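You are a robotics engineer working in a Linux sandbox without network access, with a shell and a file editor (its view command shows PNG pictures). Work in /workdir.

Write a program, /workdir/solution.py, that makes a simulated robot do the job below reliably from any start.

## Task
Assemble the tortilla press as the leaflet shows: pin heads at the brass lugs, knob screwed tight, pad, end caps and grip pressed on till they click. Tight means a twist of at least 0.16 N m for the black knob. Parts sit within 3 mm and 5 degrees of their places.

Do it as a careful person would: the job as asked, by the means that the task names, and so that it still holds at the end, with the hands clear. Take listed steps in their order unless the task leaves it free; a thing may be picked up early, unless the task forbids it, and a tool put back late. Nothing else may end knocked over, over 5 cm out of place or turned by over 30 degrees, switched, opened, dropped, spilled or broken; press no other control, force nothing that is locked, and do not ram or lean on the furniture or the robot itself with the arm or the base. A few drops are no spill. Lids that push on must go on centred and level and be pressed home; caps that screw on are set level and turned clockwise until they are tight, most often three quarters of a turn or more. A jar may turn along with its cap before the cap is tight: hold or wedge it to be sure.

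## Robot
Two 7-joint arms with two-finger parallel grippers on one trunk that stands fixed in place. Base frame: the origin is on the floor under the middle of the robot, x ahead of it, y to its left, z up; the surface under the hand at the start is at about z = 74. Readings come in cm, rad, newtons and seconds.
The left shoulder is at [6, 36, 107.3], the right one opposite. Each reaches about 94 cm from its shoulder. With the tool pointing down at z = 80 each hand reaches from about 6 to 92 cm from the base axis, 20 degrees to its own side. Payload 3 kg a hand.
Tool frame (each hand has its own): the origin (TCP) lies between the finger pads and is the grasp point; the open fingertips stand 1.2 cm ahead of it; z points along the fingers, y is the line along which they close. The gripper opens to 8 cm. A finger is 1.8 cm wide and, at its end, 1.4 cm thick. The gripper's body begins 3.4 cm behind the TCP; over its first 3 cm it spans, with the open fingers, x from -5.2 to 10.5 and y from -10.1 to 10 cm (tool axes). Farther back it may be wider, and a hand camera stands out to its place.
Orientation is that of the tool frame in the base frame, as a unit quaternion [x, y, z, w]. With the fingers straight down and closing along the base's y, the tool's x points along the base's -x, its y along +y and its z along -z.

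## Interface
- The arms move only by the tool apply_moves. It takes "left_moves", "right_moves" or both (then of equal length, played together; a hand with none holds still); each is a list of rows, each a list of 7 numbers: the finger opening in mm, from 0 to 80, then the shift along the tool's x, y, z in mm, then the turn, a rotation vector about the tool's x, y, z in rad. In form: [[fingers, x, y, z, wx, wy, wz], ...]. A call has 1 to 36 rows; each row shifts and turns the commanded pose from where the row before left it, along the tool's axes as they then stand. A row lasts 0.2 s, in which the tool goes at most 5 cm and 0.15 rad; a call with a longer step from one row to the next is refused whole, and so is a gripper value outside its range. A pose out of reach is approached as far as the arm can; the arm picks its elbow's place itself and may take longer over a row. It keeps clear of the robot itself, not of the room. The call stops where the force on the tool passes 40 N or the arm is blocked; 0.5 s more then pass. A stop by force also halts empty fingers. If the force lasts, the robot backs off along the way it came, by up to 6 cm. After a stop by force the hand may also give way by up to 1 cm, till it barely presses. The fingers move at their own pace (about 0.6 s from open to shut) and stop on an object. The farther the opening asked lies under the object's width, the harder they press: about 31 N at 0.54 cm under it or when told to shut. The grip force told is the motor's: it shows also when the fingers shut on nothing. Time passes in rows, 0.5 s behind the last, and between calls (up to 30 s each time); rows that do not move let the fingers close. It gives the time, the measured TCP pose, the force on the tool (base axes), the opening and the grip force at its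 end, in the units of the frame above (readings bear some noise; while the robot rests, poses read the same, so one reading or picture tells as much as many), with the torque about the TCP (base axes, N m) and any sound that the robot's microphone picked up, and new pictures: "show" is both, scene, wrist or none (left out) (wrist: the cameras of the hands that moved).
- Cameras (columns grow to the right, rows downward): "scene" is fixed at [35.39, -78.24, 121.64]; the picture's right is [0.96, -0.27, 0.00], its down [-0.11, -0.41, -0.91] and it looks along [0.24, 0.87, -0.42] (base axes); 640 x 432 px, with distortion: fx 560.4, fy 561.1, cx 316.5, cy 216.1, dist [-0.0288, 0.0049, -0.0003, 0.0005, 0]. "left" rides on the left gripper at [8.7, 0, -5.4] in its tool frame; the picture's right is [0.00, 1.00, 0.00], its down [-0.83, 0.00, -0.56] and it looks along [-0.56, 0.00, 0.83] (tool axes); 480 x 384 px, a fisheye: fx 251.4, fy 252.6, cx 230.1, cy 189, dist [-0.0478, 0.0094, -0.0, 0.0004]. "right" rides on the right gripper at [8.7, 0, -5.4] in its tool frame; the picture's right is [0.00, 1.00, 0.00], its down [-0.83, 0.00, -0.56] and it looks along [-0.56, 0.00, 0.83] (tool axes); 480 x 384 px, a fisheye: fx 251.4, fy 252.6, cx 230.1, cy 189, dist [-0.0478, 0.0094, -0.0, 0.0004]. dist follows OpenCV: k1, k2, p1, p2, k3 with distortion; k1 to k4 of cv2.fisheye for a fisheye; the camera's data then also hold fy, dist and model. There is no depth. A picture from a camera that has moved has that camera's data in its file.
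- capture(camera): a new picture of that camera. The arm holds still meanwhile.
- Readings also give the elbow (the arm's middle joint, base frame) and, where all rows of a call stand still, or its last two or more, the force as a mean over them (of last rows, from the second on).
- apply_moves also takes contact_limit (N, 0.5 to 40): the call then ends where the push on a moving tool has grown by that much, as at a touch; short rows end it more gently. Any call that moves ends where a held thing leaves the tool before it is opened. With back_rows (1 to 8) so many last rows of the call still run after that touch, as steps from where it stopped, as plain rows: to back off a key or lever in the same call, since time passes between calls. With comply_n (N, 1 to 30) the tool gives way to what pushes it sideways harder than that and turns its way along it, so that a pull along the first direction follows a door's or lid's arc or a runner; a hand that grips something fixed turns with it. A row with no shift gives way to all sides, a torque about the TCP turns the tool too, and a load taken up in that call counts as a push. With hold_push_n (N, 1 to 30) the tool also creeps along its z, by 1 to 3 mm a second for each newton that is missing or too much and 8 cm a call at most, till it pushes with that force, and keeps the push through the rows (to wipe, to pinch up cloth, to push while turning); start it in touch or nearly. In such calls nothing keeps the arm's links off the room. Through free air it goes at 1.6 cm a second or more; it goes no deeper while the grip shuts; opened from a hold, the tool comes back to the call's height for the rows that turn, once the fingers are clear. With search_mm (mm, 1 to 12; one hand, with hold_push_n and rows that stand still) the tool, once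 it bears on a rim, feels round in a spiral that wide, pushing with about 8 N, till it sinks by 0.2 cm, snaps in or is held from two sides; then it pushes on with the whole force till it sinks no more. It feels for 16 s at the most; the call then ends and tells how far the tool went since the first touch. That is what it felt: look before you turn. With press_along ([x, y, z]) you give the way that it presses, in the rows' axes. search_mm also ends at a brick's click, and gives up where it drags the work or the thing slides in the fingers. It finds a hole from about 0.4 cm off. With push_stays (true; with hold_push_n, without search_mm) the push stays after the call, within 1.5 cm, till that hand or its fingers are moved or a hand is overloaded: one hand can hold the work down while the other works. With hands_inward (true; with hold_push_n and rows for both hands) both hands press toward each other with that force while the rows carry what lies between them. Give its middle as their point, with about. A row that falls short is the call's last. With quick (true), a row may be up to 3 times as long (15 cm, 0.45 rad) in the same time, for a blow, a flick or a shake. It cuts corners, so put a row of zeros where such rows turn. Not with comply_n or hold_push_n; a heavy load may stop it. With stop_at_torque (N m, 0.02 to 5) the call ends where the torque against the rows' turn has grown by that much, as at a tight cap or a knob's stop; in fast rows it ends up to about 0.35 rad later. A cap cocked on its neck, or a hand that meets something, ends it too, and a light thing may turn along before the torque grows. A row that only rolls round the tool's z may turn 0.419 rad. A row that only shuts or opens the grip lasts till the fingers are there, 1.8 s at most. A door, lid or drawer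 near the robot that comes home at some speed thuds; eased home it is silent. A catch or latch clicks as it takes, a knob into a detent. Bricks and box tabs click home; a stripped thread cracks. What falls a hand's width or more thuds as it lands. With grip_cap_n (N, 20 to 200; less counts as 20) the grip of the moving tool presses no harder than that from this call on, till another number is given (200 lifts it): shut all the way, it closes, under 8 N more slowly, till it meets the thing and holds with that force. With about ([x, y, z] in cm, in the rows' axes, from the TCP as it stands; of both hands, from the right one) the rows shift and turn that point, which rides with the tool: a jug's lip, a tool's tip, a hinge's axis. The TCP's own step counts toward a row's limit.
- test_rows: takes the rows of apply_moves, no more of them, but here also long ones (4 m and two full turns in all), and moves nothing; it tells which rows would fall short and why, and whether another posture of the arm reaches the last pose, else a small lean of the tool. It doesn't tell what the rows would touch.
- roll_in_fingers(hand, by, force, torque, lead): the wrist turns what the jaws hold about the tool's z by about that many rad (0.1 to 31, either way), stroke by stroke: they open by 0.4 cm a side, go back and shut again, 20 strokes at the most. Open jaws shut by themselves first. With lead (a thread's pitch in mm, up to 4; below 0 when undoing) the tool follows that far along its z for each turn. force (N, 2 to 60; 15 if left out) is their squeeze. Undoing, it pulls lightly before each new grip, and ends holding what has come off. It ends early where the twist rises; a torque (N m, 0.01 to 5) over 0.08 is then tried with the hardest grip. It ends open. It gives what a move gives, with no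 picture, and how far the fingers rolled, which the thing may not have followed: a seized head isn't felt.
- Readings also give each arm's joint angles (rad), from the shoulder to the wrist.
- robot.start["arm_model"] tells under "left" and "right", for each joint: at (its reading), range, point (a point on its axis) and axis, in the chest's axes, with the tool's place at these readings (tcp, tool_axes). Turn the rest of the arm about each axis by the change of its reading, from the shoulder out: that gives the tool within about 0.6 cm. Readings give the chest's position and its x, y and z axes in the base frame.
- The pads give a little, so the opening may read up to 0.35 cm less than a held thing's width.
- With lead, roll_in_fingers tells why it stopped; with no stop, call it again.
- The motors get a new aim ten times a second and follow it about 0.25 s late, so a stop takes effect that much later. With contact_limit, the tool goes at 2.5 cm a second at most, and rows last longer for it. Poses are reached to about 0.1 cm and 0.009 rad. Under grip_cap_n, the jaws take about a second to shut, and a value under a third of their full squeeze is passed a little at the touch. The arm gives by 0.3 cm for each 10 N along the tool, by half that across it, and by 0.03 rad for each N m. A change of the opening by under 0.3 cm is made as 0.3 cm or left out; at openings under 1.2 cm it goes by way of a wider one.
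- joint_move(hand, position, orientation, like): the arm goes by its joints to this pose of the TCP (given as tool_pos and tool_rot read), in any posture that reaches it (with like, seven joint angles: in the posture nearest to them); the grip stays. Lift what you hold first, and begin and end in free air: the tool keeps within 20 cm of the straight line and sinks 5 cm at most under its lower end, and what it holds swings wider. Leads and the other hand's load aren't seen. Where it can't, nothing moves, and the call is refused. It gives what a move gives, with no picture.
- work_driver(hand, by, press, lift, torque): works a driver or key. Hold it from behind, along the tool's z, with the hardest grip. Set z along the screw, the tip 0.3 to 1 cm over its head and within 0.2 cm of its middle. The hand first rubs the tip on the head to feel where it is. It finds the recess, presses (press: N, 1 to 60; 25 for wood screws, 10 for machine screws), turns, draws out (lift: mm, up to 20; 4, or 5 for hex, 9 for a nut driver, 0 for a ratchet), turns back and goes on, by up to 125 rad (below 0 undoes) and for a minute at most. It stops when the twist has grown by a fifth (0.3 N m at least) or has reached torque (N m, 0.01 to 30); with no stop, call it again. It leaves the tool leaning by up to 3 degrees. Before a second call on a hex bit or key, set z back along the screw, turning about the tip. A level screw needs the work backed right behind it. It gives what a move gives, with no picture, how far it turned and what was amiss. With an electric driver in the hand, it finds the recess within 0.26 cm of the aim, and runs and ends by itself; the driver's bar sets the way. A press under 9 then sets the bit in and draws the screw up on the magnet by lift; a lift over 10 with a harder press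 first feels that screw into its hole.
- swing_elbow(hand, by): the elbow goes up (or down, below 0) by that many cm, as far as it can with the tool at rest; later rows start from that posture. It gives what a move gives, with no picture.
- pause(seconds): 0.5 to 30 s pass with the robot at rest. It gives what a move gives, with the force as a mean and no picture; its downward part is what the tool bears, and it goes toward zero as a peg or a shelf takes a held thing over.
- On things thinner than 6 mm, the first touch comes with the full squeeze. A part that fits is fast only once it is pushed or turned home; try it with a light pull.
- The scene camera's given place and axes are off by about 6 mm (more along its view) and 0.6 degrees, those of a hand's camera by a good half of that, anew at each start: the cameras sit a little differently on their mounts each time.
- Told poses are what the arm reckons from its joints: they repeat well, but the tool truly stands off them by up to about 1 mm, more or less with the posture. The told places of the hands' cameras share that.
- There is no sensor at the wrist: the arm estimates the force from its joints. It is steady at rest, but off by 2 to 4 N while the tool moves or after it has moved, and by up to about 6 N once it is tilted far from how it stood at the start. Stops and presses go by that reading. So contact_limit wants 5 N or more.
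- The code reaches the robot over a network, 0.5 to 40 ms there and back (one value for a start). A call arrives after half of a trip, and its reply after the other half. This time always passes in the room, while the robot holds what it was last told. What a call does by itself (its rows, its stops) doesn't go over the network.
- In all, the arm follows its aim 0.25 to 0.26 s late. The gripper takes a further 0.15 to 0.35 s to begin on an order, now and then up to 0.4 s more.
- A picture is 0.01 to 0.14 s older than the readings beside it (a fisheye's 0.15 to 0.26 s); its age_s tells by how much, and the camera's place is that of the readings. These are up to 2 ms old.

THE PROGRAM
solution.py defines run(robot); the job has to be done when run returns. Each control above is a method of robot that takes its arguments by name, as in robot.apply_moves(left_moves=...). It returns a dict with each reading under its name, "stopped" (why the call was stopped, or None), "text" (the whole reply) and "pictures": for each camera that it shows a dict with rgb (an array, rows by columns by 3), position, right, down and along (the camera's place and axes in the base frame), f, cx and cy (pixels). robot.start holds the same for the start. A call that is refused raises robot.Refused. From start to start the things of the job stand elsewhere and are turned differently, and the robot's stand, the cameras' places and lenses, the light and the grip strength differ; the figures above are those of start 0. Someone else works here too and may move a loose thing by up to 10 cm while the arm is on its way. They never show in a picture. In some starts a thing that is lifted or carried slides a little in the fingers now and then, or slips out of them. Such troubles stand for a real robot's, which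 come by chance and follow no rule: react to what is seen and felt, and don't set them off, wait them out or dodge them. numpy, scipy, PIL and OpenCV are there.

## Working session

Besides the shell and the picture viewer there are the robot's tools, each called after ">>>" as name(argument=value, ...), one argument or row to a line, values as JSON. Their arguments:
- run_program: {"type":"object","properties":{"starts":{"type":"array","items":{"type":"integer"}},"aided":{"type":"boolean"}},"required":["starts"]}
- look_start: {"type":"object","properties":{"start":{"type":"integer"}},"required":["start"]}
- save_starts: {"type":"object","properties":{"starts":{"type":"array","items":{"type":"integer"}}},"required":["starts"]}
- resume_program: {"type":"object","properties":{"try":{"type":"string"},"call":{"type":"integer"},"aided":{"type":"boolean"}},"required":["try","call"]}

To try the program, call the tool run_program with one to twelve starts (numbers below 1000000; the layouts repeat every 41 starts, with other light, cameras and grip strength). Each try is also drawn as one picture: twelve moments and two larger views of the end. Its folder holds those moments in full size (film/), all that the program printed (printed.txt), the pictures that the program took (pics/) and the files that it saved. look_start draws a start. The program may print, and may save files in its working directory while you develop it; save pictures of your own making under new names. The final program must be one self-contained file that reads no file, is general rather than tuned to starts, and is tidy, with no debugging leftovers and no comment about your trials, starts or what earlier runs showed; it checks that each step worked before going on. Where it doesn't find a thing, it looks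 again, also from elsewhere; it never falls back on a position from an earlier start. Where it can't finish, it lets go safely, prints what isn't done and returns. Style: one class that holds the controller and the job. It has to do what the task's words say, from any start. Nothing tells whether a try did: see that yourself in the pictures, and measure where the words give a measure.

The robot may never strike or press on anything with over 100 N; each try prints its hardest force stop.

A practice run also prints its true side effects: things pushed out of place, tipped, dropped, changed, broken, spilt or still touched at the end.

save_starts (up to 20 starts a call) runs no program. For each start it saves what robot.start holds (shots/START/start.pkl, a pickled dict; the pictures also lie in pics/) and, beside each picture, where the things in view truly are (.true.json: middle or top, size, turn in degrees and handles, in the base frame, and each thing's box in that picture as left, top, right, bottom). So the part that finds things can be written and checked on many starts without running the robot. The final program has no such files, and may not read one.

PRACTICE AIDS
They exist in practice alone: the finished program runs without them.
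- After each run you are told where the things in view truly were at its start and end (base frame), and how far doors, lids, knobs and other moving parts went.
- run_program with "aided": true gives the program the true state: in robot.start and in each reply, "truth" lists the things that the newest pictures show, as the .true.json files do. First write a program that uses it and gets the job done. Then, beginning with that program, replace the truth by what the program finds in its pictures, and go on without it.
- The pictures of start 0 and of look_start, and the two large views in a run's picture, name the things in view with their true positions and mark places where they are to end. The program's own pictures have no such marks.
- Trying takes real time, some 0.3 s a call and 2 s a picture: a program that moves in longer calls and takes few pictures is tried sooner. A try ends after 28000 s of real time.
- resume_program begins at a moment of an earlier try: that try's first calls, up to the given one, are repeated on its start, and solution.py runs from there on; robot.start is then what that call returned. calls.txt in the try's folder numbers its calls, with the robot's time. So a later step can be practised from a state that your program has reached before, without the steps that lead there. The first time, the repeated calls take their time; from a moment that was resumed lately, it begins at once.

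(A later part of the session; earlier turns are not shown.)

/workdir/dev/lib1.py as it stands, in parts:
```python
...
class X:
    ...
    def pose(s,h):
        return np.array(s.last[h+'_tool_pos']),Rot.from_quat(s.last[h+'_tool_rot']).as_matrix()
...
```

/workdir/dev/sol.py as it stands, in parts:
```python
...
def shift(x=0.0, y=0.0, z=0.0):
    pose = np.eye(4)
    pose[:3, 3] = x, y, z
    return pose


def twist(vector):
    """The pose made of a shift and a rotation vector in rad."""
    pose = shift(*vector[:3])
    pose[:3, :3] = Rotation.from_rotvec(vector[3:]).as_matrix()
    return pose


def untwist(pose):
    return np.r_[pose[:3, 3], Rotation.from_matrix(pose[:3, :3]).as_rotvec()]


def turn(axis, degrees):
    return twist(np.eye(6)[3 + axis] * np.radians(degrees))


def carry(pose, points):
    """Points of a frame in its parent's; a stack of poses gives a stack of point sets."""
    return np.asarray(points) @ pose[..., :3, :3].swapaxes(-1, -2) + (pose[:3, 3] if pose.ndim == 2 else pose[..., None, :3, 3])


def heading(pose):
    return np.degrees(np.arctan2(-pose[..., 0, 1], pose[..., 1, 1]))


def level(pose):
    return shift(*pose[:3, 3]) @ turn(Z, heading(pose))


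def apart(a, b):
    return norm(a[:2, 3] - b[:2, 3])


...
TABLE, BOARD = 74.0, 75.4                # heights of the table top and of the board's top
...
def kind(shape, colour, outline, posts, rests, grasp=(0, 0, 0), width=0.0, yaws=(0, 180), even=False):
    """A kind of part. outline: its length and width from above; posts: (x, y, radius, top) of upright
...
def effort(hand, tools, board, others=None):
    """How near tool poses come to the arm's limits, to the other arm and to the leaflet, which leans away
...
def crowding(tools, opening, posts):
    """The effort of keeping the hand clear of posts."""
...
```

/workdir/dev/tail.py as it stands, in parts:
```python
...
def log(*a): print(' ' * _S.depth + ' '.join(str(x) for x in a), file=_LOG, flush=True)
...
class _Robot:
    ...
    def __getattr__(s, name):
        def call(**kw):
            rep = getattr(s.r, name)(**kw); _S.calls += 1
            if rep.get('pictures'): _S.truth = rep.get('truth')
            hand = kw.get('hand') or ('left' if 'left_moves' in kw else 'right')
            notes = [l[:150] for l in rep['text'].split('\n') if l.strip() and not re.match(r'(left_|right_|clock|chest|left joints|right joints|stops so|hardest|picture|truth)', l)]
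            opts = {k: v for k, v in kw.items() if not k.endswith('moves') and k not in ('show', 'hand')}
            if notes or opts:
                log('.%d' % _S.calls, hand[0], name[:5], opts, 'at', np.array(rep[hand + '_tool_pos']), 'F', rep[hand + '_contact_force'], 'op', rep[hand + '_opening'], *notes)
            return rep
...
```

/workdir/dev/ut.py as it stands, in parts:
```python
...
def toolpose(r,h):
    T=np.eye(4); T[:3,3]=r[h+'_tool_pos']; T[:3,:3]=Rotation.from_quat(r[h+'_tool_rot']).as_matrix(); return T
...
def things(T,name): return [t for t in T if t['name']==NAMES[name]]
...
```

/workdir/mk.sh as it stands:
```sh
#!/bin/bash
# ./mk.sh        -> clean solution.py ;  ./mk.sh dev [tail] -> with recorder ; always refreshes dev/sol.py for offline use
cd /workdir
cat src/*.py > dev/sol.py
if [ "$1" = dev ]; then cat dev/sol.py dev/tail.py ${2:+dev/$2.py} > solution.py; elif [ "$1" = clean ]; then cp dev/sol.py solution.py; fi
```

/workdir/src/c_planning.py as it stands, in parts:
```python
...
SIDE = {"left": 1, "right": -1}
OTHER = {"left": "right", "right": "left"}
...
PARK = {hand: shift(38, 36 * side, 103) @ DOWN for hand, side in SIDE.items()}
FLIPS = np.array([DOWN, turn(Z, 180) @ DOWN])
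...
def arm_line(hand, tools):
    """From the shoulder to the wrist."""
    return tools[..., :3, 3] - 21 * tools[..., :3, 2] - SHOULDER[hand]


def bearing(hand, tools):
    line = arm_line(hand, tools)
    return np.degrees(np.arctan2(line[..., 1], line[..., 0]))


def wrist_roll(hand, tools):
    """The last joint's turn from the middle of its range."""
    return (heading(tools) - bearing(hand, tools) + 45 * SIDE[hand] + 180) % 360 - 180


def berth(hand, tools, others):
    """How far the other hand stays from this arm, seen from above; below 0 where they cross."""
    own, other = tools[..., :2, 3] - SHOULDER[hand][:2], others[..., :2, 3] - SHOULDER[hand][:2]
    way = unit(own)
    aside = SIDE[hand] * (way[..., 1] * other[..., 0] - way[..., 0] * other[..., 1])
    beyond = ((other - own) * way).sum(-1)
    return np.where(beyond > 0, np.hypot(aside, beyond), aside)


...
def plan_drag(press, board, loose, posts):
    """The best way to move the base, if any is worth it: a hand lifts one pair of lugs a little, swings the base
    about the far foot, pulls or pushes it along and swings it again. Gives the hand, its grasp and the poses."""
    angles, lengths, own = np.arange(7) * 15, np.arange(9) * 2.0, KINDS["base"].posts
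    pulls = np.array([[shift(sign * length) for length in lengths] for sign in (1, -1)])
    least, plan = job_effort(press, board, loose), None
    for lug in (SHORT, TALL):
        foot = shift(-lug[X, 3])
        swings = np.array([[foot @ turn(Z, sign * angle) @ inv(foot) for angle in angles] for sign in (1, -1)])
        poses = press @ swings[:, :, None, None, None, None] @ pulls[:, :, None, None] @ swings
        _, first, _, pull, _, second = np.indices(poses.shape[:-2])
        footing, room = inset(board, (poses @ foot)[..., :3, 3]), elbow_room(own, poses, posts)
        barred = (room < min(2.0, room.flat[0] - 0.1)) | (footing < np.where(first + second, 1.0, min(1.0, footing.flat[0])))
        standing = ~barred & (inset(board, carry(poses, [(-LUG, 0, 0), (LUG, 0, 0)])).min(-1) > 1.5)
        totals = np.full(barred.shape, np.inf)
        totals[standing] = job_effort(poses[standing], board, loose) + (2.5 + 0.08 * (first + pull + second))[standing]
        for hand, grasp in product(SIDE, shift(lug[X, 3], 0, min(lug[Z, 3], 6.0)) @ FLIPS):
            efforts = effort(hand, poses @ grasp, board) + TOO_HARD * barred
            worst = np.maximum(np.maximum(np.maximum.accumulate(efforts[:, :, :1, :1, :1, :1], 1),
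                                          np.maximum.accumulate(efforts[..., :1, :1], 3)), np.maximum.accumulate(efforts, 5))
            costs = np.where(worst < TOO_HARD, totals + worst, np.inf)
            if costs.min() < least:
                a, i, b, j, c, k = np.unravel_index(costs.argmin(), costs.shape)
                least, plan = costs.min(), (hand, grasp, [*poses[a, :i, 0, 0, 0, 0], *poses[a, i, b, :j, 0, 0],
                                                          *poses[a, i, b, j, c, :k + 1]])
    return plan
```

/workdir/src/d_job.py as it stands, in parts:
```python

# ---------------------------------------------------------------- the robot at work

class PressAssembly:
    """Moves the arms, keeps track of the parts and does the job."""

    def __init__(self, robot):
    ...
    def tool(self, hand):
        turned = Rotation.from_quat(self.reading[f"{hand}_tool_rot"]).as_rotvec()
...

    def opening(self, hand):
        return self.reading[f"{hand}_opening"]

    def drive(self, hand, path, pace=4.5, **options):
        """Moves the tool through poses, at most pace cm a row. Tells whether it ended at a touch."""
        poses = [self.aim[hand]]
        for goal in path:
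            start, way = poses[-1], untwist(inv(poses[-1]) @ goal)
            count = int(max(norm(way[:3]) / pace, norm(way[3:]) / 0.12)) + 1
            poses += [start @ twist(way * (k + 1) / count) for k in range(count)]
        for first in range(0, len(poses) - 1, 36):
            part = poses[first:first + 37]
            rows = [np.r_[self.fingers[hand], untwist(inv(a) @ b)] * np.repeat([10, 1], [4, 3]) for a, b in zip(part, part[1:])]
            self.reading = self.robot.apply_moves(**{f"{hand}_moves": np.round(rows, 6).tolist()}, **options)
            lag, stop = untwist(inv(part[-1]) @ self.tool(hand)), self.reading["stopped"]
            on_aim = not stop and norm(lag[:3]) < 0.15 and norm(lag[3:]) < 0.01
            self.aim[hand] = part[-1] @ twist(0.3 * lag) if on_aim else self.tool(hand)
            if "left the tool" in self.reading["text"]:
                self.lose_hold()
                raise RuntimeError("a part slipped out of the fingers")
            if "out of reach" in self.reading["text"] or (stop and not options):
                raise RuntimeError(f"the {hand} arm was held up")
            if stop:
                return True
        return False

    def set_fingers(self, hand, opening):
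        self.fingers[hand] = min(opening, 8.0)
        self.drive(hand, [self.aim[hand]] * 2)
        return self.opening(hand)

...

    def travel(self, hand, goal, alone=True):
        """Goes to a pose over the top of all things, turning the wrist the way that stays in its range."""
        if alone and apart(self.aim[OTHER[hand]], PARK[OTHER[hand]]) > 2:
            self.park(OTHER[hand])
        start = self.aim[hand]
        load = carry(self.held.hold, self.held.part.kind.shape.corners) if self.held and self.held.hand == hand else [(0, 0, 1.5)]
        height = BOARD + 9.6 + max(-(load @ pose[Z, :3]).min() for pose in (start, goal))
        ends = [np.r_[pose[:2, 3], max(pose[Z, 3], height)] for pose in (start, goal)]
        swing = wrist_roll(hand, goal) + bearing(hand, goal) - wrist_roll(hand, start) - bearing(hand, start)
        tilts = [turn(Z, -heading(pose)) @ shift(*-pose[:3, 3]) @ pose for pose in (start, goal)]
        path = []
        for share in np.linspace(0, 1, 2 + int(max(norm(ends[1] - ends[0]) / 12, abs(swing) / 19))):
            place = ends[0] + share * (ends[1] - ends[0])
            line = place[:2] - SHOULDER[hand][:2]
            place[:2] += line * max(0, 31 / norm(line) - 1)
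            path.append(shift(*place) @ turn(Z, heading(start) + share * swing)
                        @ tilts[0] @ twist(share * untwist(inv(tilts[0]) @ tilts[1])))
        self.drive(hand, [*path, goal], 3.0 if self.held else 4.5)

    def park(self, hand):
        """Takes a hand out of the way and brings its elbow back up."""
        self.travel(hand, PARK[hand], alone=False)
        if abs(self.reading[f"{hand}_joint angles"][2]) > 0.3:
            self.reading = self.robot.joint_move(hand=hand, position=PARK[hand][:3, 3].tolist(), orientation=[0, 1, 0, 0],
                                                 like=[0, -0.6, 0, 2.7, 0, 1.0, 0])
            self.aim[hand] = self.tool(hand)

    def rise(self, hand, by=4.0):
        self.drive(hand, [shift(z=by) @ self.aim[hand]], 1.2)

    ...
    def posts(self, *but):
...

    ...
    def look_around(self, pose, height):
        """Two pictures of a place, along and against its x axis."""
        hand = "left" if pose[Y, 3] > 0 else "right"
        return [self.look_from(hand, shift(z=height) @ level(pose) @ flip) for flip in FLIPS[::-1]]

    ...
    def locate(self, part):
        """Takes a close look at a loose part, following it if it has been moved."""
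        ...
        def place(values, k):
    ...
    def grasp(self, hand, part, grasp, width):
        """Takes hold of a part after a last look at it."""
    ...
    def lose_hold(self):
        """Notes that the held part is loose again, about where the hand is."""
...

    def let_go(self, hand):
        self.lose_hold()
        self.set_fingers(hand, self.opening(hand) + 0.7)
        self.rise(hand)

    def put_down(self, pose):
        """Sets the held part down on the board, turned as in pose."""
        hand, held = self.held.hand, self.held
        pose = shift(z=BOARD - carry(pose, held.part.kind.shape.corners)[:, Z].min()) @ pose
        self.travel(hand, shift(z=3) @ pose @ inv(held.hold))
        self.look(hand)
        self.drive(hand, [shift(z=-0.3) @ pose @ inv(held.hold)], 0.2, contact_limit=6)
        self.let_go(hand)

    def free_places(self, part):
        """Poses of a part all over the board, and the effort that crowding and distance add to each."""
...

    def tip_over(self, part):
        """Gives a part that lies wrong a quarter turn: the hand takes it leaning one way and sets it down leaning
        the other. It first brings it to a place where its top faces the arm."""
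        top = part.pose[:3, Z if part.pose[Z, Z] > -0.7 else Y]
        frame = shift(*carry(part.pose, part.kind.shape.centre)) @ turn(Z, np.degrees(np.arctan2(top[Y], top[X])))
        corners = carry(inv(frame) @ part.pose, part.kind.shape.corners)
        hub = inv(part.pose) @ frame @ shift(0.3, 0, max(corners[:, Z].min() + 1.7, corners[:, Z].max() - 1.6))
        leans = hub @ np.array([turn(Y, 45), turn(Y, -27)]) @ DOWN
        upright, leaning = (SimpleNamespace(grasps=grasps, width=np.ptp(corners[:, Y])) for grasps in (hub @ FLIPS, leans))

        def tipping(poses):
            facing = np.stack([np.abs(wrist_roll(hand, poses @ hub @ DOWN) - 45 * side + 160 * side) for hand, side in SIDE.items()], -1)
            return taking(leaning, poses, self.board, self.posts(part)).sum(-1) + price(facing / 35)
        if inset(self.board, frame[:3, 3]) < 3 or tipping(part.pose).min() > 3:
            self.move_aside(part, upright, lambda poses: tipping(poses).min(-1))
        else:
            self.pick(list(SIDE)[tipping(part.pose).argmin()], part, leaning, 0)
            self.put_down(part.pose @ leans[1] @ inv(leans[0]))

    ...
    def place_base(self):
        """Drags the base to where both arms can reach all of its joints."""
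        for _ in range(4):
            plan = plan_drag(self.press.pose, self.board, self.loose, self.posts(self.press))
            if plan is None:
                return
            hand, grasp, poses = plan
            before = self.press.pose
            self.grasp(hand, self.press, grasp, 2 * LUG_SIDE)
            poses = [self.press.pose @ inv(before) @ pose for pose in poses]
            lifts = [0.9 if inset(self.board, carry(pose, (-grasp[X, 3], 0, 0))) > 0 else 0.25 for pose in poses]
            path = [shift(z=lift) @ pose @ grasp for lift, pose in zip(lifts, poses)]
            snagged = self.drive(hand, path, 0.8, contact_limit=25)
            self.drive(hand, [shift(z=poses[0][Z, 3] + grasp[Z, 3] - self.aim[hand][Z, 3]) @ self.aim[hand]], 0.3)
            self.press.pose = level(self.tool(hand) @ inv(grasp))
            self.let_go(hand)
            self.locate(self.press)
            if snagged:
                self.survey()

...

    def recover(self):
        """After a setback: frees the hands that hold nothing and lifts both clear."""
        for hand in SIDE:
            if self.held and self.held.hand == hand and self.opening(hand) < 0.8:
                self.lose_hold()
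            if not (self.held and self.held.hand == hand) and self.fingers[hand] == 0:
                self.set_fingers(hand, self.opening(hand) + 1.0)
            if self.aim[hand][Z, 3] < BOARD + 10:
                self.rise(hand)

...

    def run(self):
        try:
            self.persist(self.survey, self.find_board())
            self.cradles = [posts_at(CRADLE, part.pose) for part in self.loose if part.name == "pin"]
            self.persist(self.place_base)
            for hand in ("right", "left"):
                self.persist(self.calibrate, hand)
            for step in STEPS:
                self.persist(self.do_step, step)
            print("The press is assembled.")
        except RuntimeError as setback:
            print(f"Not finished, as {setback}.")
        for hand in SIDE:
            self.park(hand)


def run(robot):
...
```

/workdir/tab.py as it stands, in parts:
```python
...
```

```bash
cd /workdir
python3 - <<'E'
import re
p='src/c_planning.py'; s=open(p).read()
s=s.replace('''def berth(hand, tools, others):''','''def posture(hand, tool):
    """Joint angles to aim at: the elbow up, and never farther out than the shoulder."""
    across = -SIDE[hand] * np.radians(bearing(hand, tool))
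    swing = max(across, 0) * np.clip((norm(arm_line(hand, tool)) - 40) / 15, 0, 1)
    return [swing, 0, across - swing, 2, 0, 0.6, np.radians(SIDE[hand] * wrist_roll(hand, tool) - 45)]


def berth(hand, tools, others):''')
s=s.replace("shift(lug[X, 3], 0, min(lug[Z, 3], 6.0)) @ FLIPS","shift(lug[X, 3], 0, lug[Z, 3] - 1.5) @ FLIPS")
open(p,'w').write(s)
p='src/d_job.py'; s=open(p).read()
a=s.index("    def travel("); b=s.index("    def rise(")
s=s[:a]+'''    def travel(self, hand, goal, alone=True):
        """Goes to a pose over the top of all things. Long ways are taken by the joints, which keeps the elbow in."""
        if alone and apart(self.aim[OTHER[hand]], PARK[OTHER[hand]]) > 2:
            self.travel(OTHER[hand], PARK[OTHER[hand]], alone=False)
        start, holding = self.aim[hand], self.held and self.held.hand == hand
        load = carry(self.held.hold, self.held.part.kind.shape.corners) if holding else np.array([(0, 0, 1.5)])
        far = apart(start, goal) > 12 or norm(untwist(inv(start) @ goal)[3:]) > 0.5
        height = BOARD + 9.6 + 2 * far + max(-(load @ pose[Z, :3]).min() for pose in (start, goal))
        up, over = (shift(z=max(height - pose[Z, 3], 0)) @ pose for pose in (start, goal))
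        if far:
            self.drive(hand, [up], 3.0)
            try:
                self.reading = self.robot.joint_move(hand=hand, position=over[:3, 3].tolist(), like=posture(hand, over),
                                                     orientation=Rotation.from_matrix(over[:3, :3]).as_quat().tolist())
            except self.robot.Refused as refusal:
                raise RuntimeError(f"the {hand} arm can't get to its place") from refusal
            self.take_note(hand, over)
        self.drive(hand, [goal] if far else [up, over, goal], 3.0)

'''+s[b:]
a=s.index("            lag, stop = untwist"); b=s.index("    def set_fingers(")
s=s[:a]+'''            if self.take_note(hand, part[-1], bool(options)):
                return True
        return False

    def take_note(self, hand, aim, may_touch=False):
        """Keeps track of the commanded pose after a move, and raises what went wrong in it."""
        lag, stop = untwist(inv(aim) @ self.tool(hand)), self.reading["stopped"]
        on_aim = not stop and norm(lag[:3]) < 0.15 and norm(lag[3:]) < 0.01
        self.aim[hand] = aim @ twist(0.3 * lag) if on_aim else self.tool(hand)
        if "left the tool" in self.reading["text"]:
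            self.lose_hold()
            raise RuntimeError("a part slipped out of the fingers")
        if "out of reach" in self.reading["text"] or (stop and not may_touch):
            raise RuntimeError(f"the {hand} arm was held up")
        return bool(stop)

'''+s[b:]
s=s.replace('''    def let_go(self, hand):
        self.lose_hold()
        self.set_fingers(hand, self.opening(hand) + 0.7)
        self.rise(hand)
''','''    def let_go(self, hand, gap=0.9):
        """Opens the fingers and lifts them clear; if they still cling to something, it wriggles them free."""
        self.lose_hold()
        low = self.aim[hand]
        for _ in range(3):
            self.set_fingers(hand, self.opening(hand) + gap)
            if not self.drive(hand, [shift(z=3.5) @ low], 0.4, contact_limit=7):
                return
            self.drive(hand, [low, low @ turn(Z, 4), low @ turn(Z, -4), low], 0.4)
        raise RuntimeError("the fingers cling to a part")
''')
s=s.replace('''            self.let_go(hand)
            self.locate(self.press)''','''            self.let_go(hand, 2.0)
            self.locate(self.press)''')
s=s.replace("            self.park(hand)","            self.travel(hand, PARK[hand], alone=False)")
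open(p,'w').write(s)
E
sed -i "s/opts = {k: v for k, v in kw.items() if not k.endswith('moves') and k not in ('show', 'hand')}/opts = {k: v for k, v in kw.items() if not k.endswith('moves') and k not in ('show', 'hand', 'position', 'orientation', 'like')}\n            if name == 'joint_move': opts = 't %.0f elbow %s q3 %.2f' % (rep['clock'], np.round(rep[hand + '_elbow']), rep[hand + '_joint angles'][2])/" dev/tail.py
grep -n "park" src/d_job.py; ./mk.sh dev
```

```text
(no output)
```

>>> run_program(
  starts=[38],
  aided=true,
)

```text
start 38: the program ran to its end; ended at 82 s after 41 calls; force stops 1, the hardest at 46 N; side effects: none; picture: runs/022_start38/film.png
truly, at the start (base frame, cm): press base middle [58.7, -6.3, 79.3], turned -89.0 degrees; press lid middle [63.6, 22.1, 76.9], turned 60.0 degrees; press lever middle [57.7, -41.8, 76.2], turned -89.0 degrees; steel pin middle [44.5, -27.8, 77.0], turned -179.0 degrees; steel pin middle [51.0, -27.7, 77.0], turned -179.0 degrees; white pad middle [43.8, -2.9, 76.3], turned 119.0 degrees; black knob middle [42.4, 27.3, 76.8], turned 28.0 degrees; wooden grip middle [64.4, -34.8, 76.7], turned -89.0 degrees; black end cap middle [59.9, -21.4, 76.2], turned 90.0 degrees; black end cap middle [66.0, -26.8, 76.2], turned 90.0 degrees; bamboo prep board middle [56.7, -6.4, 75.5], turned -89.0 degrees
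truly, at the end (base frame, cm): press base middle [60.6, 0.6, 79.3], turned -44.0 degrees; press lid middle [63.6, 22.1, 76.9], turned 60.0 degrees; press lever middle [57.7, -41.8, 76.2], turned -89.0 degrees; steel pin middle [44.6, -27.8, 77.0], turned -179.0 degrees; steel pin middle [51.1, -27.7, 77.0], turned -179.0 degrees; white pad middle [43.8, -2.9, 76.3], turned 119.0 degrees; black knob middle [42.4, 27.4, 76.8], turned 28.0 degrees; wooden grip middle [64.4, -34.8, 76.7], turned -89.0 degrees; black end cap middle [59.9, -21.4, 76.2], turned 91.0 degrees; black end cap middle [66.0, -26.8, 76.2], turned 91.0 degrees
Not finished, as the press isn't where it was.
setbacks: ['the right arm was held up', "the press isn't where it was", "the press isn't where it was", "the press isn't where it was", "the press isn't where it was", "the press isn't where it was"]
```

```bash
cd /workdir; cut -c1-260 runs/022_start38/log.txt
```

```text
> survey @0
 .3 l joint t 5 elbow [ 16.  25. 136.] q3 -0.06 at [46.5  -3.8  94.38] F [0.8, -0.6, 1.1] op 8.0
 .7 l joint t 10 elbow [  9.  35. 140.] q3 -0.03 at [46.08 22.12 94.42] F [-0.2, -0.3, 0.3] op 8.0
 .11 l joint t 16 elbow [ -7.  23. 134.] q3 0.56 at [ 37.98  36.01 102.98] F [0.0, 0.7, -0.7] op 8.0
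 find press v005 | share 0.41 at [58.79 -6.65 75.6 ] h 1 up 1.00 err [ 0.08 -0.35  0.2 ] dyaw -0.5 tilt 0
 find lid v005 | share 0.38 at [62.59 22.69 75.45] h 150 up 1.00 err [ 0.28 -0.16  0.05] dyaw -0.0 tilt 0
 find lever v005 | share 0.55 at [ 57.67 -42.03  76.17] h 1 up 1.00 err [-0.03 -0.23 -0.03] dyaw -0.1 tilt 90
 find grip v005 | share 0.65 at [ 64.41 -34.91  76.68] h 1 up 1.00 err [ 0.03 -0.11 -0.02] dyaw -0.2 tilt 90
 find knob v005 | share 0.61 at [42.18 27.47 75.42] h 40 up 1.00 err [-0.22  0.17  0.  ] dyaw -78.0 tilt 0
 find pad v005 | share 0.45 at [43.61 -3.06 75.41] h 27 up 1.00 err [-0.19 -0.16  0.01] dyaw 177.7 tilt 0
 find pin v005 | share 0.50 at [ 44.47 -30.22  77.  ] h 90 up 1.00 err [-0.02 -0.07 -0.  ] dyaw 178.8 tilt 90 | share 0.40 at [ 51.1 -30.2  77. ] h 90 up 1.00 err [ 0.08 -0.15  0.  ] dyaw 179.5 tilt 90
 find cap v005 | share 0.52 at [ 59.81 -21.59  76.2 ] h -80 up 1.00 err [-0.08 -0.2  -0.  ] dyaw 99.9 tilt 90 | share 0.48 at [ 65.89 -26.98  76.2 ] h 99 up 1.00 err [-0.11 -0.16 -0.  ] dyaw -81.2 tilt 90
> place_base @14
 .16 r joint t 41 elbow [ 29. -25. 127.] q3 -0.01 at [69.19 -6.52 88.48] F [-0.4, -0.7, -0.7] op 6.3
 track press ['v006'] share 0.74 err [ 0.02 -0.14  0.12] dyaw -0.3 tilt 0
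 .20 r apply {'contact_limit': 9} at [69.09 -6.29 80.65] F [-0.6, 0.1, -1.1] op 6.3
 fingers r 0.0 4.3
 .22 r apply {'contact_limit': 25} at [66.96  8.45 81.18] F [2.9, 3.2, -13.2] op 4.3
 .23 r apply {} at [66.88  8.52 81.06] F [5.0, 6.4, -10.5] op 4.3 stopped in row 2 (right hand): the force on the tool passed its limit at 46 N (the readings are from after the stop); the commanded pose is now the me
 !! SETBACK the right arm was held up
> recover @23
 fingers r 5.3 5.26
> place_base @25
 .27 r joint t 64 elbow [ 30. -25. 127.] q3 0.00 at [69.17 -6.34 88.52] F [0.2, 0.4, -2.1] op 6.3
 !! SETBACK the press isn't where it was
> recover @29
> place_base @29
 !! SETBACK the press isn't where it was
> recover @31
> place_base @31
 !! SETBACK the press isn't where it was
> recover @33
> place_base @33
 !! SETBACK the press isn't where it was
> recover @35
> place_base @35
 !! SETBACK the press isn't where it was
> recover @37
.40 r joint t 81 elbow [ -7. -23. 134.] q3 0.56 at [ 38.03 -35.98 102.98] F [-0.1, -0.4, 0.1] op 6.3
calls 41 views 11 clock 81.9 real 85
```

View /workdir/runs/022_start38/film.png

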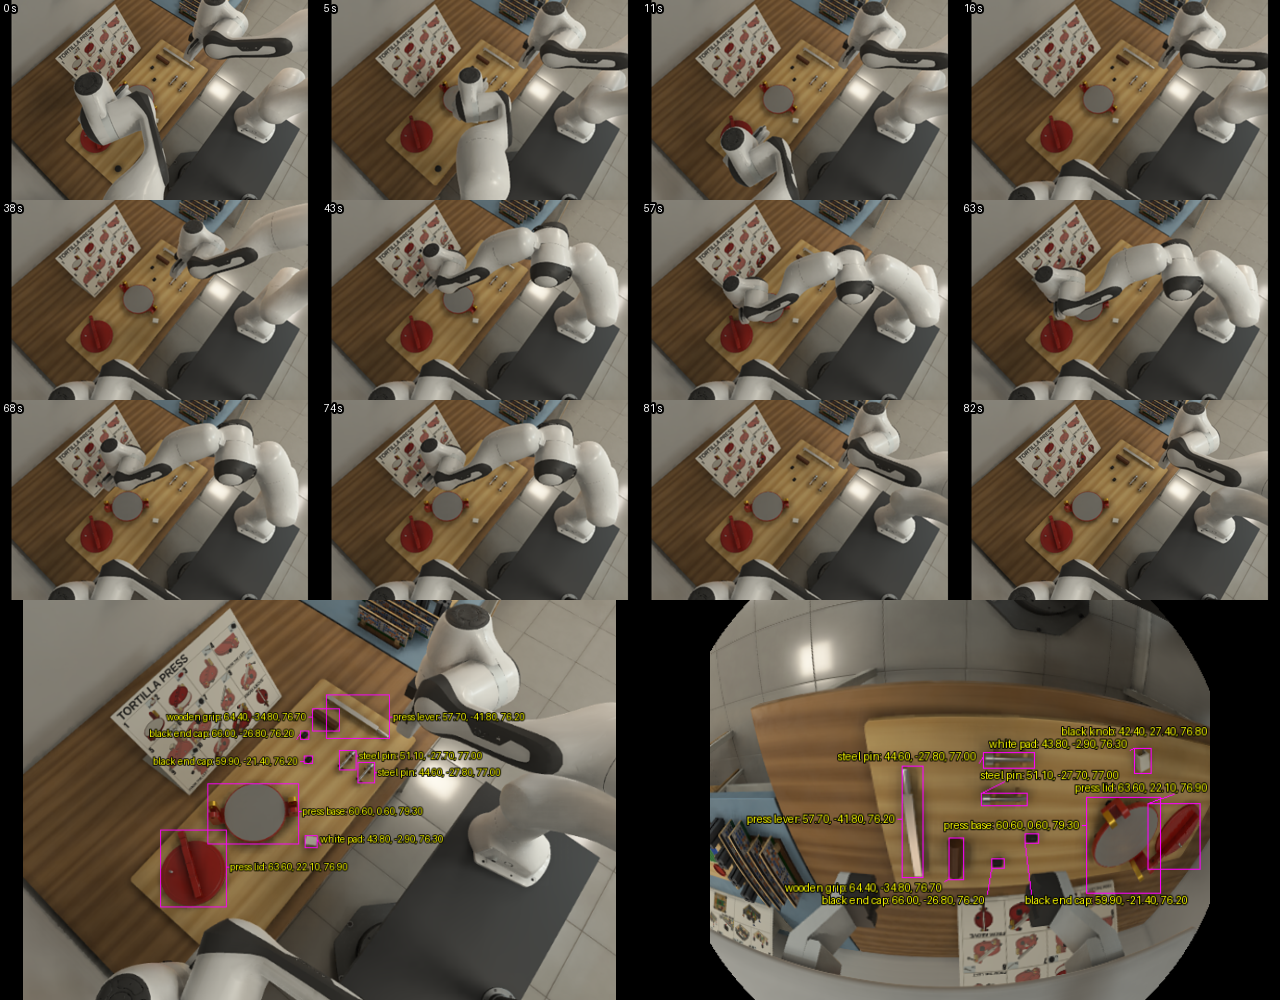

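```bash
cd /workdir; sed -n 20,30p runs/022_start38/calls.txt; ls runs/022_start38/film; python3 - <<'E'
from PIL import Image
import glob
fs=sorted(glob.glob('runs/022_start38/film/*.png'))
M=Image.new('RGB',(1440,480))
for k,i in enumerate((6,7,8)):
    M.paste(Image.open(fs[i]).crop((190,130,350,290)).resize((480,480),Image.LANCZOS),(480*k,0))
M.save('m0.png')
E
cat > dev/x1.py <<'E'

def dev_run(job):
    r = job.robot; job.fingers['right'] = 0
    def snapshot(tag):
        job.drive('right', [job.aim['right']] * 3, show='wrist')
        t = [t for t in job.reading['truth'] if t['name'] == 'press base']
        log(tag, job.reading['right_tool_pos'], '%.1f' % heading(job.tool('right')), job.reading['right_contact_force'], job.reading['right_ft_torque'], job.opening('right'), job.reading['right_finger_force'], [(x['centre'], x['yaw'], x['tilt']) for x in t])
    snapshot('held')
    for k in range(5):
        try: job.rise('right', -0.2)
        except RuntimeError as e: log(e)
        snapshot('down')
    job.set_fingers('right', 5.3); snapshot('open')
    job.rise('right', 1); snapshot('up1')
    job.rise('right', 1.5); snapshot('up2.5')
    job.set_fingers('right', 7.0); snapshot('open7')
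E
./mk.sh dev x1
```

```text
20 45.9 s apply_moves
21 47.7 s apply_moves
22 56.8 s apply_moves
23 57.6 s apply_moves
24 59.7 s apply_moves
25 61.0 s apply_moves
26 62.6 s apply_moves
27 64.1 s joint_move
28 64.8 s apply_moves
29 65.9 s apply_moves
30 67.3 s apply_moves
00_0s.png
01_5s.png
02_11s.png
03_16s.png
04_38s.png
05_43s.png
06_57s.png
07_63s.png
08_68s.png
09_74s.png
10_81s.png
11_82s.png
```

View /workdir/m0.png

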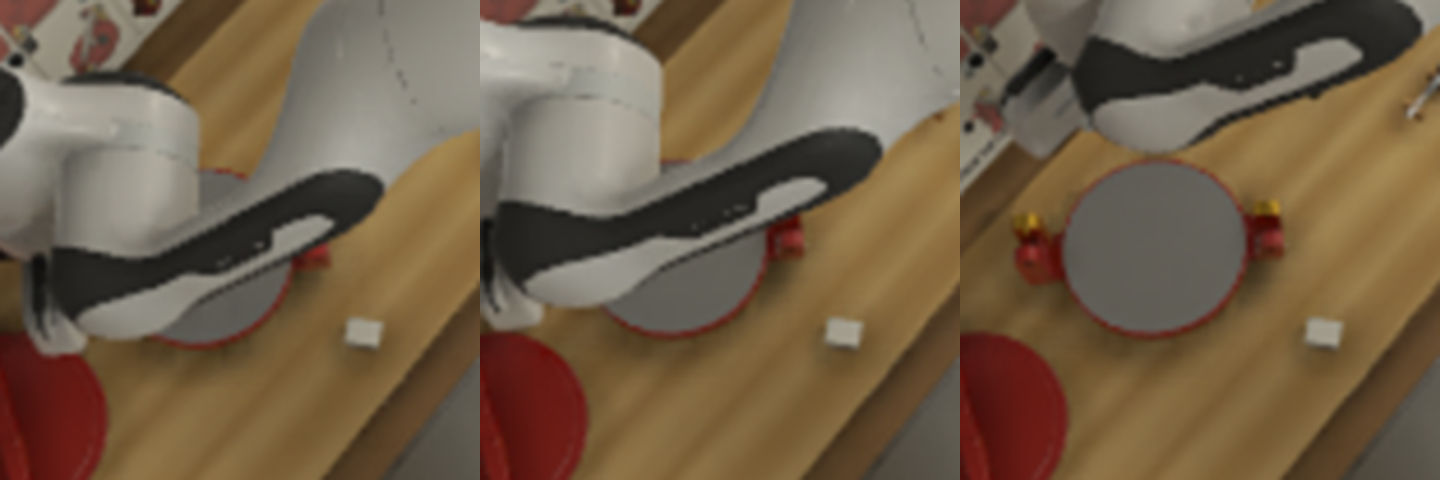

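>>> resume_program(
  try="022_start38",
  call=22,
  aided=true,
)

```text
start 38: the program ran to its end; ended at 76 s after 19 calls; force stops 0; side effects: none; picture: runs/023_start38/film.png
truly, at the start (base frame, cm): press base middle [58.7, -6.3, 79.3], turned -89.0 degrees; press lid middle [63.6, 22.1, 76.9], turned 60.0 degrees; press lever middle [57.7, -41.8, 76.2], turned -89.0 degrees; steel pin middle [44.5, -27.8, 77.0], turned -179.0 degrees; steel pin middle [51.0, -27.7, 77.0], turned -179.0 degrees; white pad middle [43.8, -2.9, 76.3], turned 119.0 degrees; black knob middle [42.4, 27.3, 76.8], turned 28.0 degrees; wooden grip middle [64.4, -34.8, 76.7], turned -89.0 degrees; black end cap middle [59.9, -21.4, 76.2], turned 90.0 degrees; black end cap middle [66.0, -26.8, 76.2], turned 90.0 degrees; bamboo prep board middle [56.7, -6.4, 75.5], turned -89.0 degrees
truly, at the end (base frame, cm): press base middle [59.5, 0.9, 79.3], turned -44.0 degrees; press lid middle [63.6, 22.1, 76.9], turned 60.0 degrees; press lever middle [57.7, -41.8, 76.2], turned -89.0 degrees; steel pin middle [44.6, -27.8, 77.0], turned -179.0 degrees; steel pin middle [51.1, -27.7, 77.0], turned -179.0 degrees; white pad middle [43.8, -2.9, 76.3], turned 119.0 degrees; black knob middle [42.4, 27.3, 76.8], turned 28.0 degrees; wooden grip middle [64.4, -34.8, 76.7], turned -89.0 degrees; black end cap middle [59.9, -21.4, 76.2], turned 90.0 degrees; black end cap middle [66.0, -26.8, 76.2], turned 90.0 degrees; bamboo prep board middle [56.8, -6.3, 75.5], turned -89.0 degrees; leaflet middle [89.9, -12.5, 87.3], turned -88.0 degrees
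setbacks: []
```

```bash
cd /workdir; cat runs/023_start38/log.txt; cat runs/018_start22/log.txt | cut -c1-200 | head -50
```

```text
held [66.93, 8.39, 81.26] 45.5 [-0.8, -0.9, -6.9] [0.29, -0.09, -0.12] 4.3 26.3 [([59.5, 0.9, 79.4], -44.0, 1)]
down [66.98, 8.42, 81.15] 45.5 [-0.3, 2.4, -5.9] [-0.14, 0.01, -0.14] 4.3 26.1 [([59.5, 0.9, 79.3], -44.0, 0)]
down [66.98, 8.42, 81.07] 45.5 [0.8, 0.8, -3.8] [0.09, 0.25, -0.07] 4.3 25.9 [([59.5, 0.9, 79.3], -44.0, 0)]
down [66.98, 8.41, 81.08] 45.5 [2.2, 2.2, 2.2] [-0.02, 0.12, -0.14] 4.3 26.4 [([59.5, 0.9, 79.3], -44.0, 0)]
down [66.98, 8.41, 81.08] 45.5 [0.7, 1.0, 5.9] [-0.06, 0.22, -0.15] 4.3 25.4 [([59.5, 0.9, 79.3], -44.0, 0)]
down [66.98, 8.41, 81.08] 45.5 [-1.2, -0.3, 9.2] [-0.01, 0.21, -0.11] 4.3 25.6 [([59.5, 0.9, 79.3], -44.0, 0)]
fingers r 5.3 5.29
open [66.98, 8.41, 81.08] 45.5 [0.2, 0.3, -0.9] [0.07, 0.04, -0.14] 5.29 0.0 [([59.5, 0.9, 79.3], -44.0, 0)]
up1 [66.96, 8.41, 81.51] 45.5 [-0.8, -0.3, -0.2] [0.22, -0.1, -0.2] 5.29 0.1 [([59.5, 0.9, 79.3], -44.0, 0)]
up2.5 [66.91, 8.36, 83.01] 45.5 [-0.6, -1.5, -1.0] [0.29, -0.05, -0.32] 5.29 0.0 [([59.5, 0.9, 79.3], -44.0, 0)]
fingers r 7.0 7.0
open7 [66.91, 8.36, 83.01] 45.5 [-0.7, -1.5, -1.0] [0.28, -0.05, -0.32] 7.0 0.1 [([59.5, 0.9, 79.3], -44.0, 0)]
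calls 19 views 0 clock 76.2 real 66
press base [73.8, -5.9, 79.3] 78.0 0
bamboo prep board [65.3, -4.4, 75.5] -90.0 0
grip 0 4.3
lift at [63.6  -3.8  81.96] err [-0.01 -0.07 -0.34] F [1.5, -0.3, -8.7]
leg [65.3 -6.4] 168 F [0.6, 0.0, -10.1] T [0.2, 0.49, 0.02] 4.28 [ 0.   -0.05 -0.11]
press base [65.6, -6.5, 79.4] 78.0 1
leg [65.3 -6.4] 108 F [-0.8, 0.9, -12.0] T [1.08, 0.35, 0.09] 4.29 [ 0.07 -0.03 -0.1 ]
press base [65.6, -6.7, 79.6] 18.0 0
leg [60.3 -6.4] 108 F [-0.1, -0.3, -11.6] T [1.25, 0.39, -0.07] 4.29 [ 0.15 -0.   -0.08]
press base [60.5, -6.8, 79.6] 18.0 0
leg [63.3 -4.4] 150 F [0.1, 0.9, -12.1] T [0.59, 1.12, -0.04] 4.29 [ 0.19 -0.07 -0.01]
press base [63.8, -4.7, 79.7] 60.0 0
leg [65.3 -6.4] 150 F [0.0, 1.4, -12.3] T [0.5, 1.08, 0.03] 4.29 [ 0.17 -0.07 -0.02]
press base [65.8, -6.7, 79.7] 60.0 0
leg [60.3 -6.4] 84 F [-0.5, -0.6, -10.6] T [1.31, -0.03, -0.08] 4.3 [ 0.22 -0.01 -0.04]
press base [60.6, -6.8, 79.7] -6.0 0
down at [61.66  3.93 81.89] err [ 0.27 -0.03  0.49] F [2.0, -0.5, 2.5]
grip 70 7.0
press base [60.7, -6.7, 79.3] -6.0 0
```

```bash
cd /workdir; cat > /tmp/a.py <<'E'
from ut import *
x=pickle.load(open('runs/020_start38/v007.pkl','rb')); r=x['read']
T=toolpose(r,'right'); t=things(x['truth'],'base')[0]; print(t, heading(T), T, r['right_ft_torque'])
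print(carry(inv(T),t['centre']))
E
PYTHONPATH=dev python3 /tmp/a.py
```

```text
Traceback (most recent call last):
  File "/tmp/a.py", line 1, in <module>
    from ut import *
  File "/workdir/dev/ut.py", line 3, in <module>
    from sol import *
  File "/workdir/dev/sol.py", line 9, in <module>
    import cv2
ModuleNotFoundError: No module named 'cv2'
```

```bash
cd /workdir; echo $PYTHONPATH; cat > py <<'E'
#!/bin/bash
cd /workdir; PYTHONPATH=/workdir/dev:$PYTHONPATH exec python3 "$@"
E
chmod +x py; ./py /tmp/a.py
```

```text
{'name': 'press base', 'centre': [27.8, -35.3, 101.8], 'size': [17.0, 23.2, 7.8], 'yaw': -90.0, 'tilt': 1, 'foot_top_z': [97.5, 106.0]} -0.12261915716243252 [[ -1.     0.     0.01  38.4 ]
 [  0.     1.    -0.02 -35.67]
 [ -0.01  -0.02  -1.   104.53]
 [  0.     0.     0.     1.  ]] [-0.03, -1.35, -0.16]
[10.64  0.4   2.57]
```

```bash
cd /workdir; python3 - <<'E'
p='src/d_job.py'; s=open(p).read()
a=s.index("    def recover("); b=s.index("    def run(self)")
s=s[:a]+'''    def clear_hands(self):
        """Frees the hands that hold no part and lifts both clear."""
        for hand in SIDE:
            holding = self.held and self.held.hand == hand
            if self.fingers[hand] == 0 and (not holding or self.opening(hand) < 0.8):
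                self.let_go(hand)
            if self.aim[hand][Z, 3] < BOARD + 10:
                self.rise(hand)

    def recover(self, attempt):
        """After a setback: clears the hands and looks where the press now is. A part in hand that blocks the view,
        or that has failed again and again, is put down to be taken anew."""
        self.clear_hands()
        if self.held and (self.held.part.name == "lid" or attempt % 3 == 0):
            self.set_aside()
        if self.press:
            self.locate(self.press)

    def persist(self, action, *arguments):
        for attempt in range(TRIES):
            try:
                if attempt:
                    self.recover(attempt)
                return action(*arguments)
            except RuntimeError:
                if attempt == TRIES - 1:
                    raise

'''+s[b:]
s=s.replace('''# ---------------------------------------------------------------- the robot at work
''','''# ---------------------------------------------------------------- the robot at work

TRIES = 8                                # how often a step is begun before the job is given up

''')
s=s.replace('''        hand = "left" if pose[Y, 3] > 0 else "right"
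''','''        hand = self.held.hand if self.held else "left" if pose[Y, 3] > 0 else "right"
''')
s=s.replace('''    def tip_over(self, part):''','''    def set_aside(self):
        """Puts the held part down on a free place."""
        held = self.held
        held.part.pose = level(self.tool(held.hand) @ held.hold)
        places, efforts = self.free_places(held.part)
        tools = places @ inv(held.hold)
        self.put_down(places[(efforts + effort(held.hand, tools, self.board) + crowding(tools, 5.0, self.posts())).argmin()])

    def tip_over(self, part):''')
s=s.replace('''            self.drive(hand, [shift(z=poses[0][Z, 3] + grasp[Z, 3] - self.aim[hand][Z, 3]) @ self.aim[hand]], 0.3)
''','''            self.drive(hand, [shift(z=-lifts[-1]) @ self.aim[hand]], 0.2, contact_limit=20)
''')
open(p,'w').write(s)
E
./mk.sh dev
```

```text
(no output)
```

>>> run_program(
  starts=[38],
  aided=true,
)

```text
start 38: the program ran to its end; ended at 1181 s after 654 calls; force stops 0; side effects: none; picture: runs/024_start38/film.png
truly, at the start (base frame, cm): press base middle [58.7, -6.3, 79.3], turned -89.0 degrees; press lid middle [63.6, 22.1, 76.9], turned 60.0 degrees; press lever middle [57.7, -41.8, 76.2], turned -89.0 degrees; steel pin middle [44.5, -27.8, 77.0], turned -179.0 degrees; steel pin middle [51.0, -27.7, 77.0], turned -179.0 degrees; white pad middle [43.8, -2.9, 76.3], turned 119.0 degrees; black knob middle [42.4, 27.3, 76.8], turned 28.0 degrees; wooden grip middle [64.4, -34.8, 76.7], turned -89.0 degrees; black end cap middle [59.9, -21.4, 76.2], turned 90.0 degrees; black end cap middle [66.0, -26.8, 76.2], turned 90.0 degrees; bamboo prep board middle [56.7, -6.4, 75.5], turned -89.0 degrees
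truly, at the end (base frame, cm): press base middle [58.7, 1.8, 79.3], turned -51.0 degrees; press lid middle [57.3, 1.2, 79.3], turned -48.0 degrees; press lever middle [57.7, -41.8, 76.2], turned -89.0 degrees; steel pin middle [65.9, -14.7, 76.1], turned 129.0 degrees; steel pin middle [51.5, -5.8, 79.2], turned -133.0 degrees; white pad middle [43.8, -2.9, 76.3], turned 118.0 degrees; black knob middle [42.4, 27.3, 76.8], turned 28.0 degrees; wooden grip middle [64.4, -34.8, 76.7], turned -89.0 degrees; black end cap middle [59.9, -21.4, 76.2], turned 90.0 degrees; black end cap middle [46.1, -2.1, 76.3], turned -147.0 degrees
Not finished, as a finger landed on the pin's head or on the cap.
setbacks: ["the pin isn't where it was", "the pin didn't go in", "the pin didn't go in", 'the pin had to be searched for', "the pin didn't go in", "the pin didn't go in", "the pin didn't go in", "the cap didn't go in", "the cap didn't go in", "a finger landed on the pin's head or on the cap", "a finger landed on the pin's head or on the cap", "a finger landed on the pin's head or on the cap", "a finger landed on the pin's head or on the cap", "a finger landed on the pin's head or on the cap", "a finger landed on the pin's head or on the cap"]
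```

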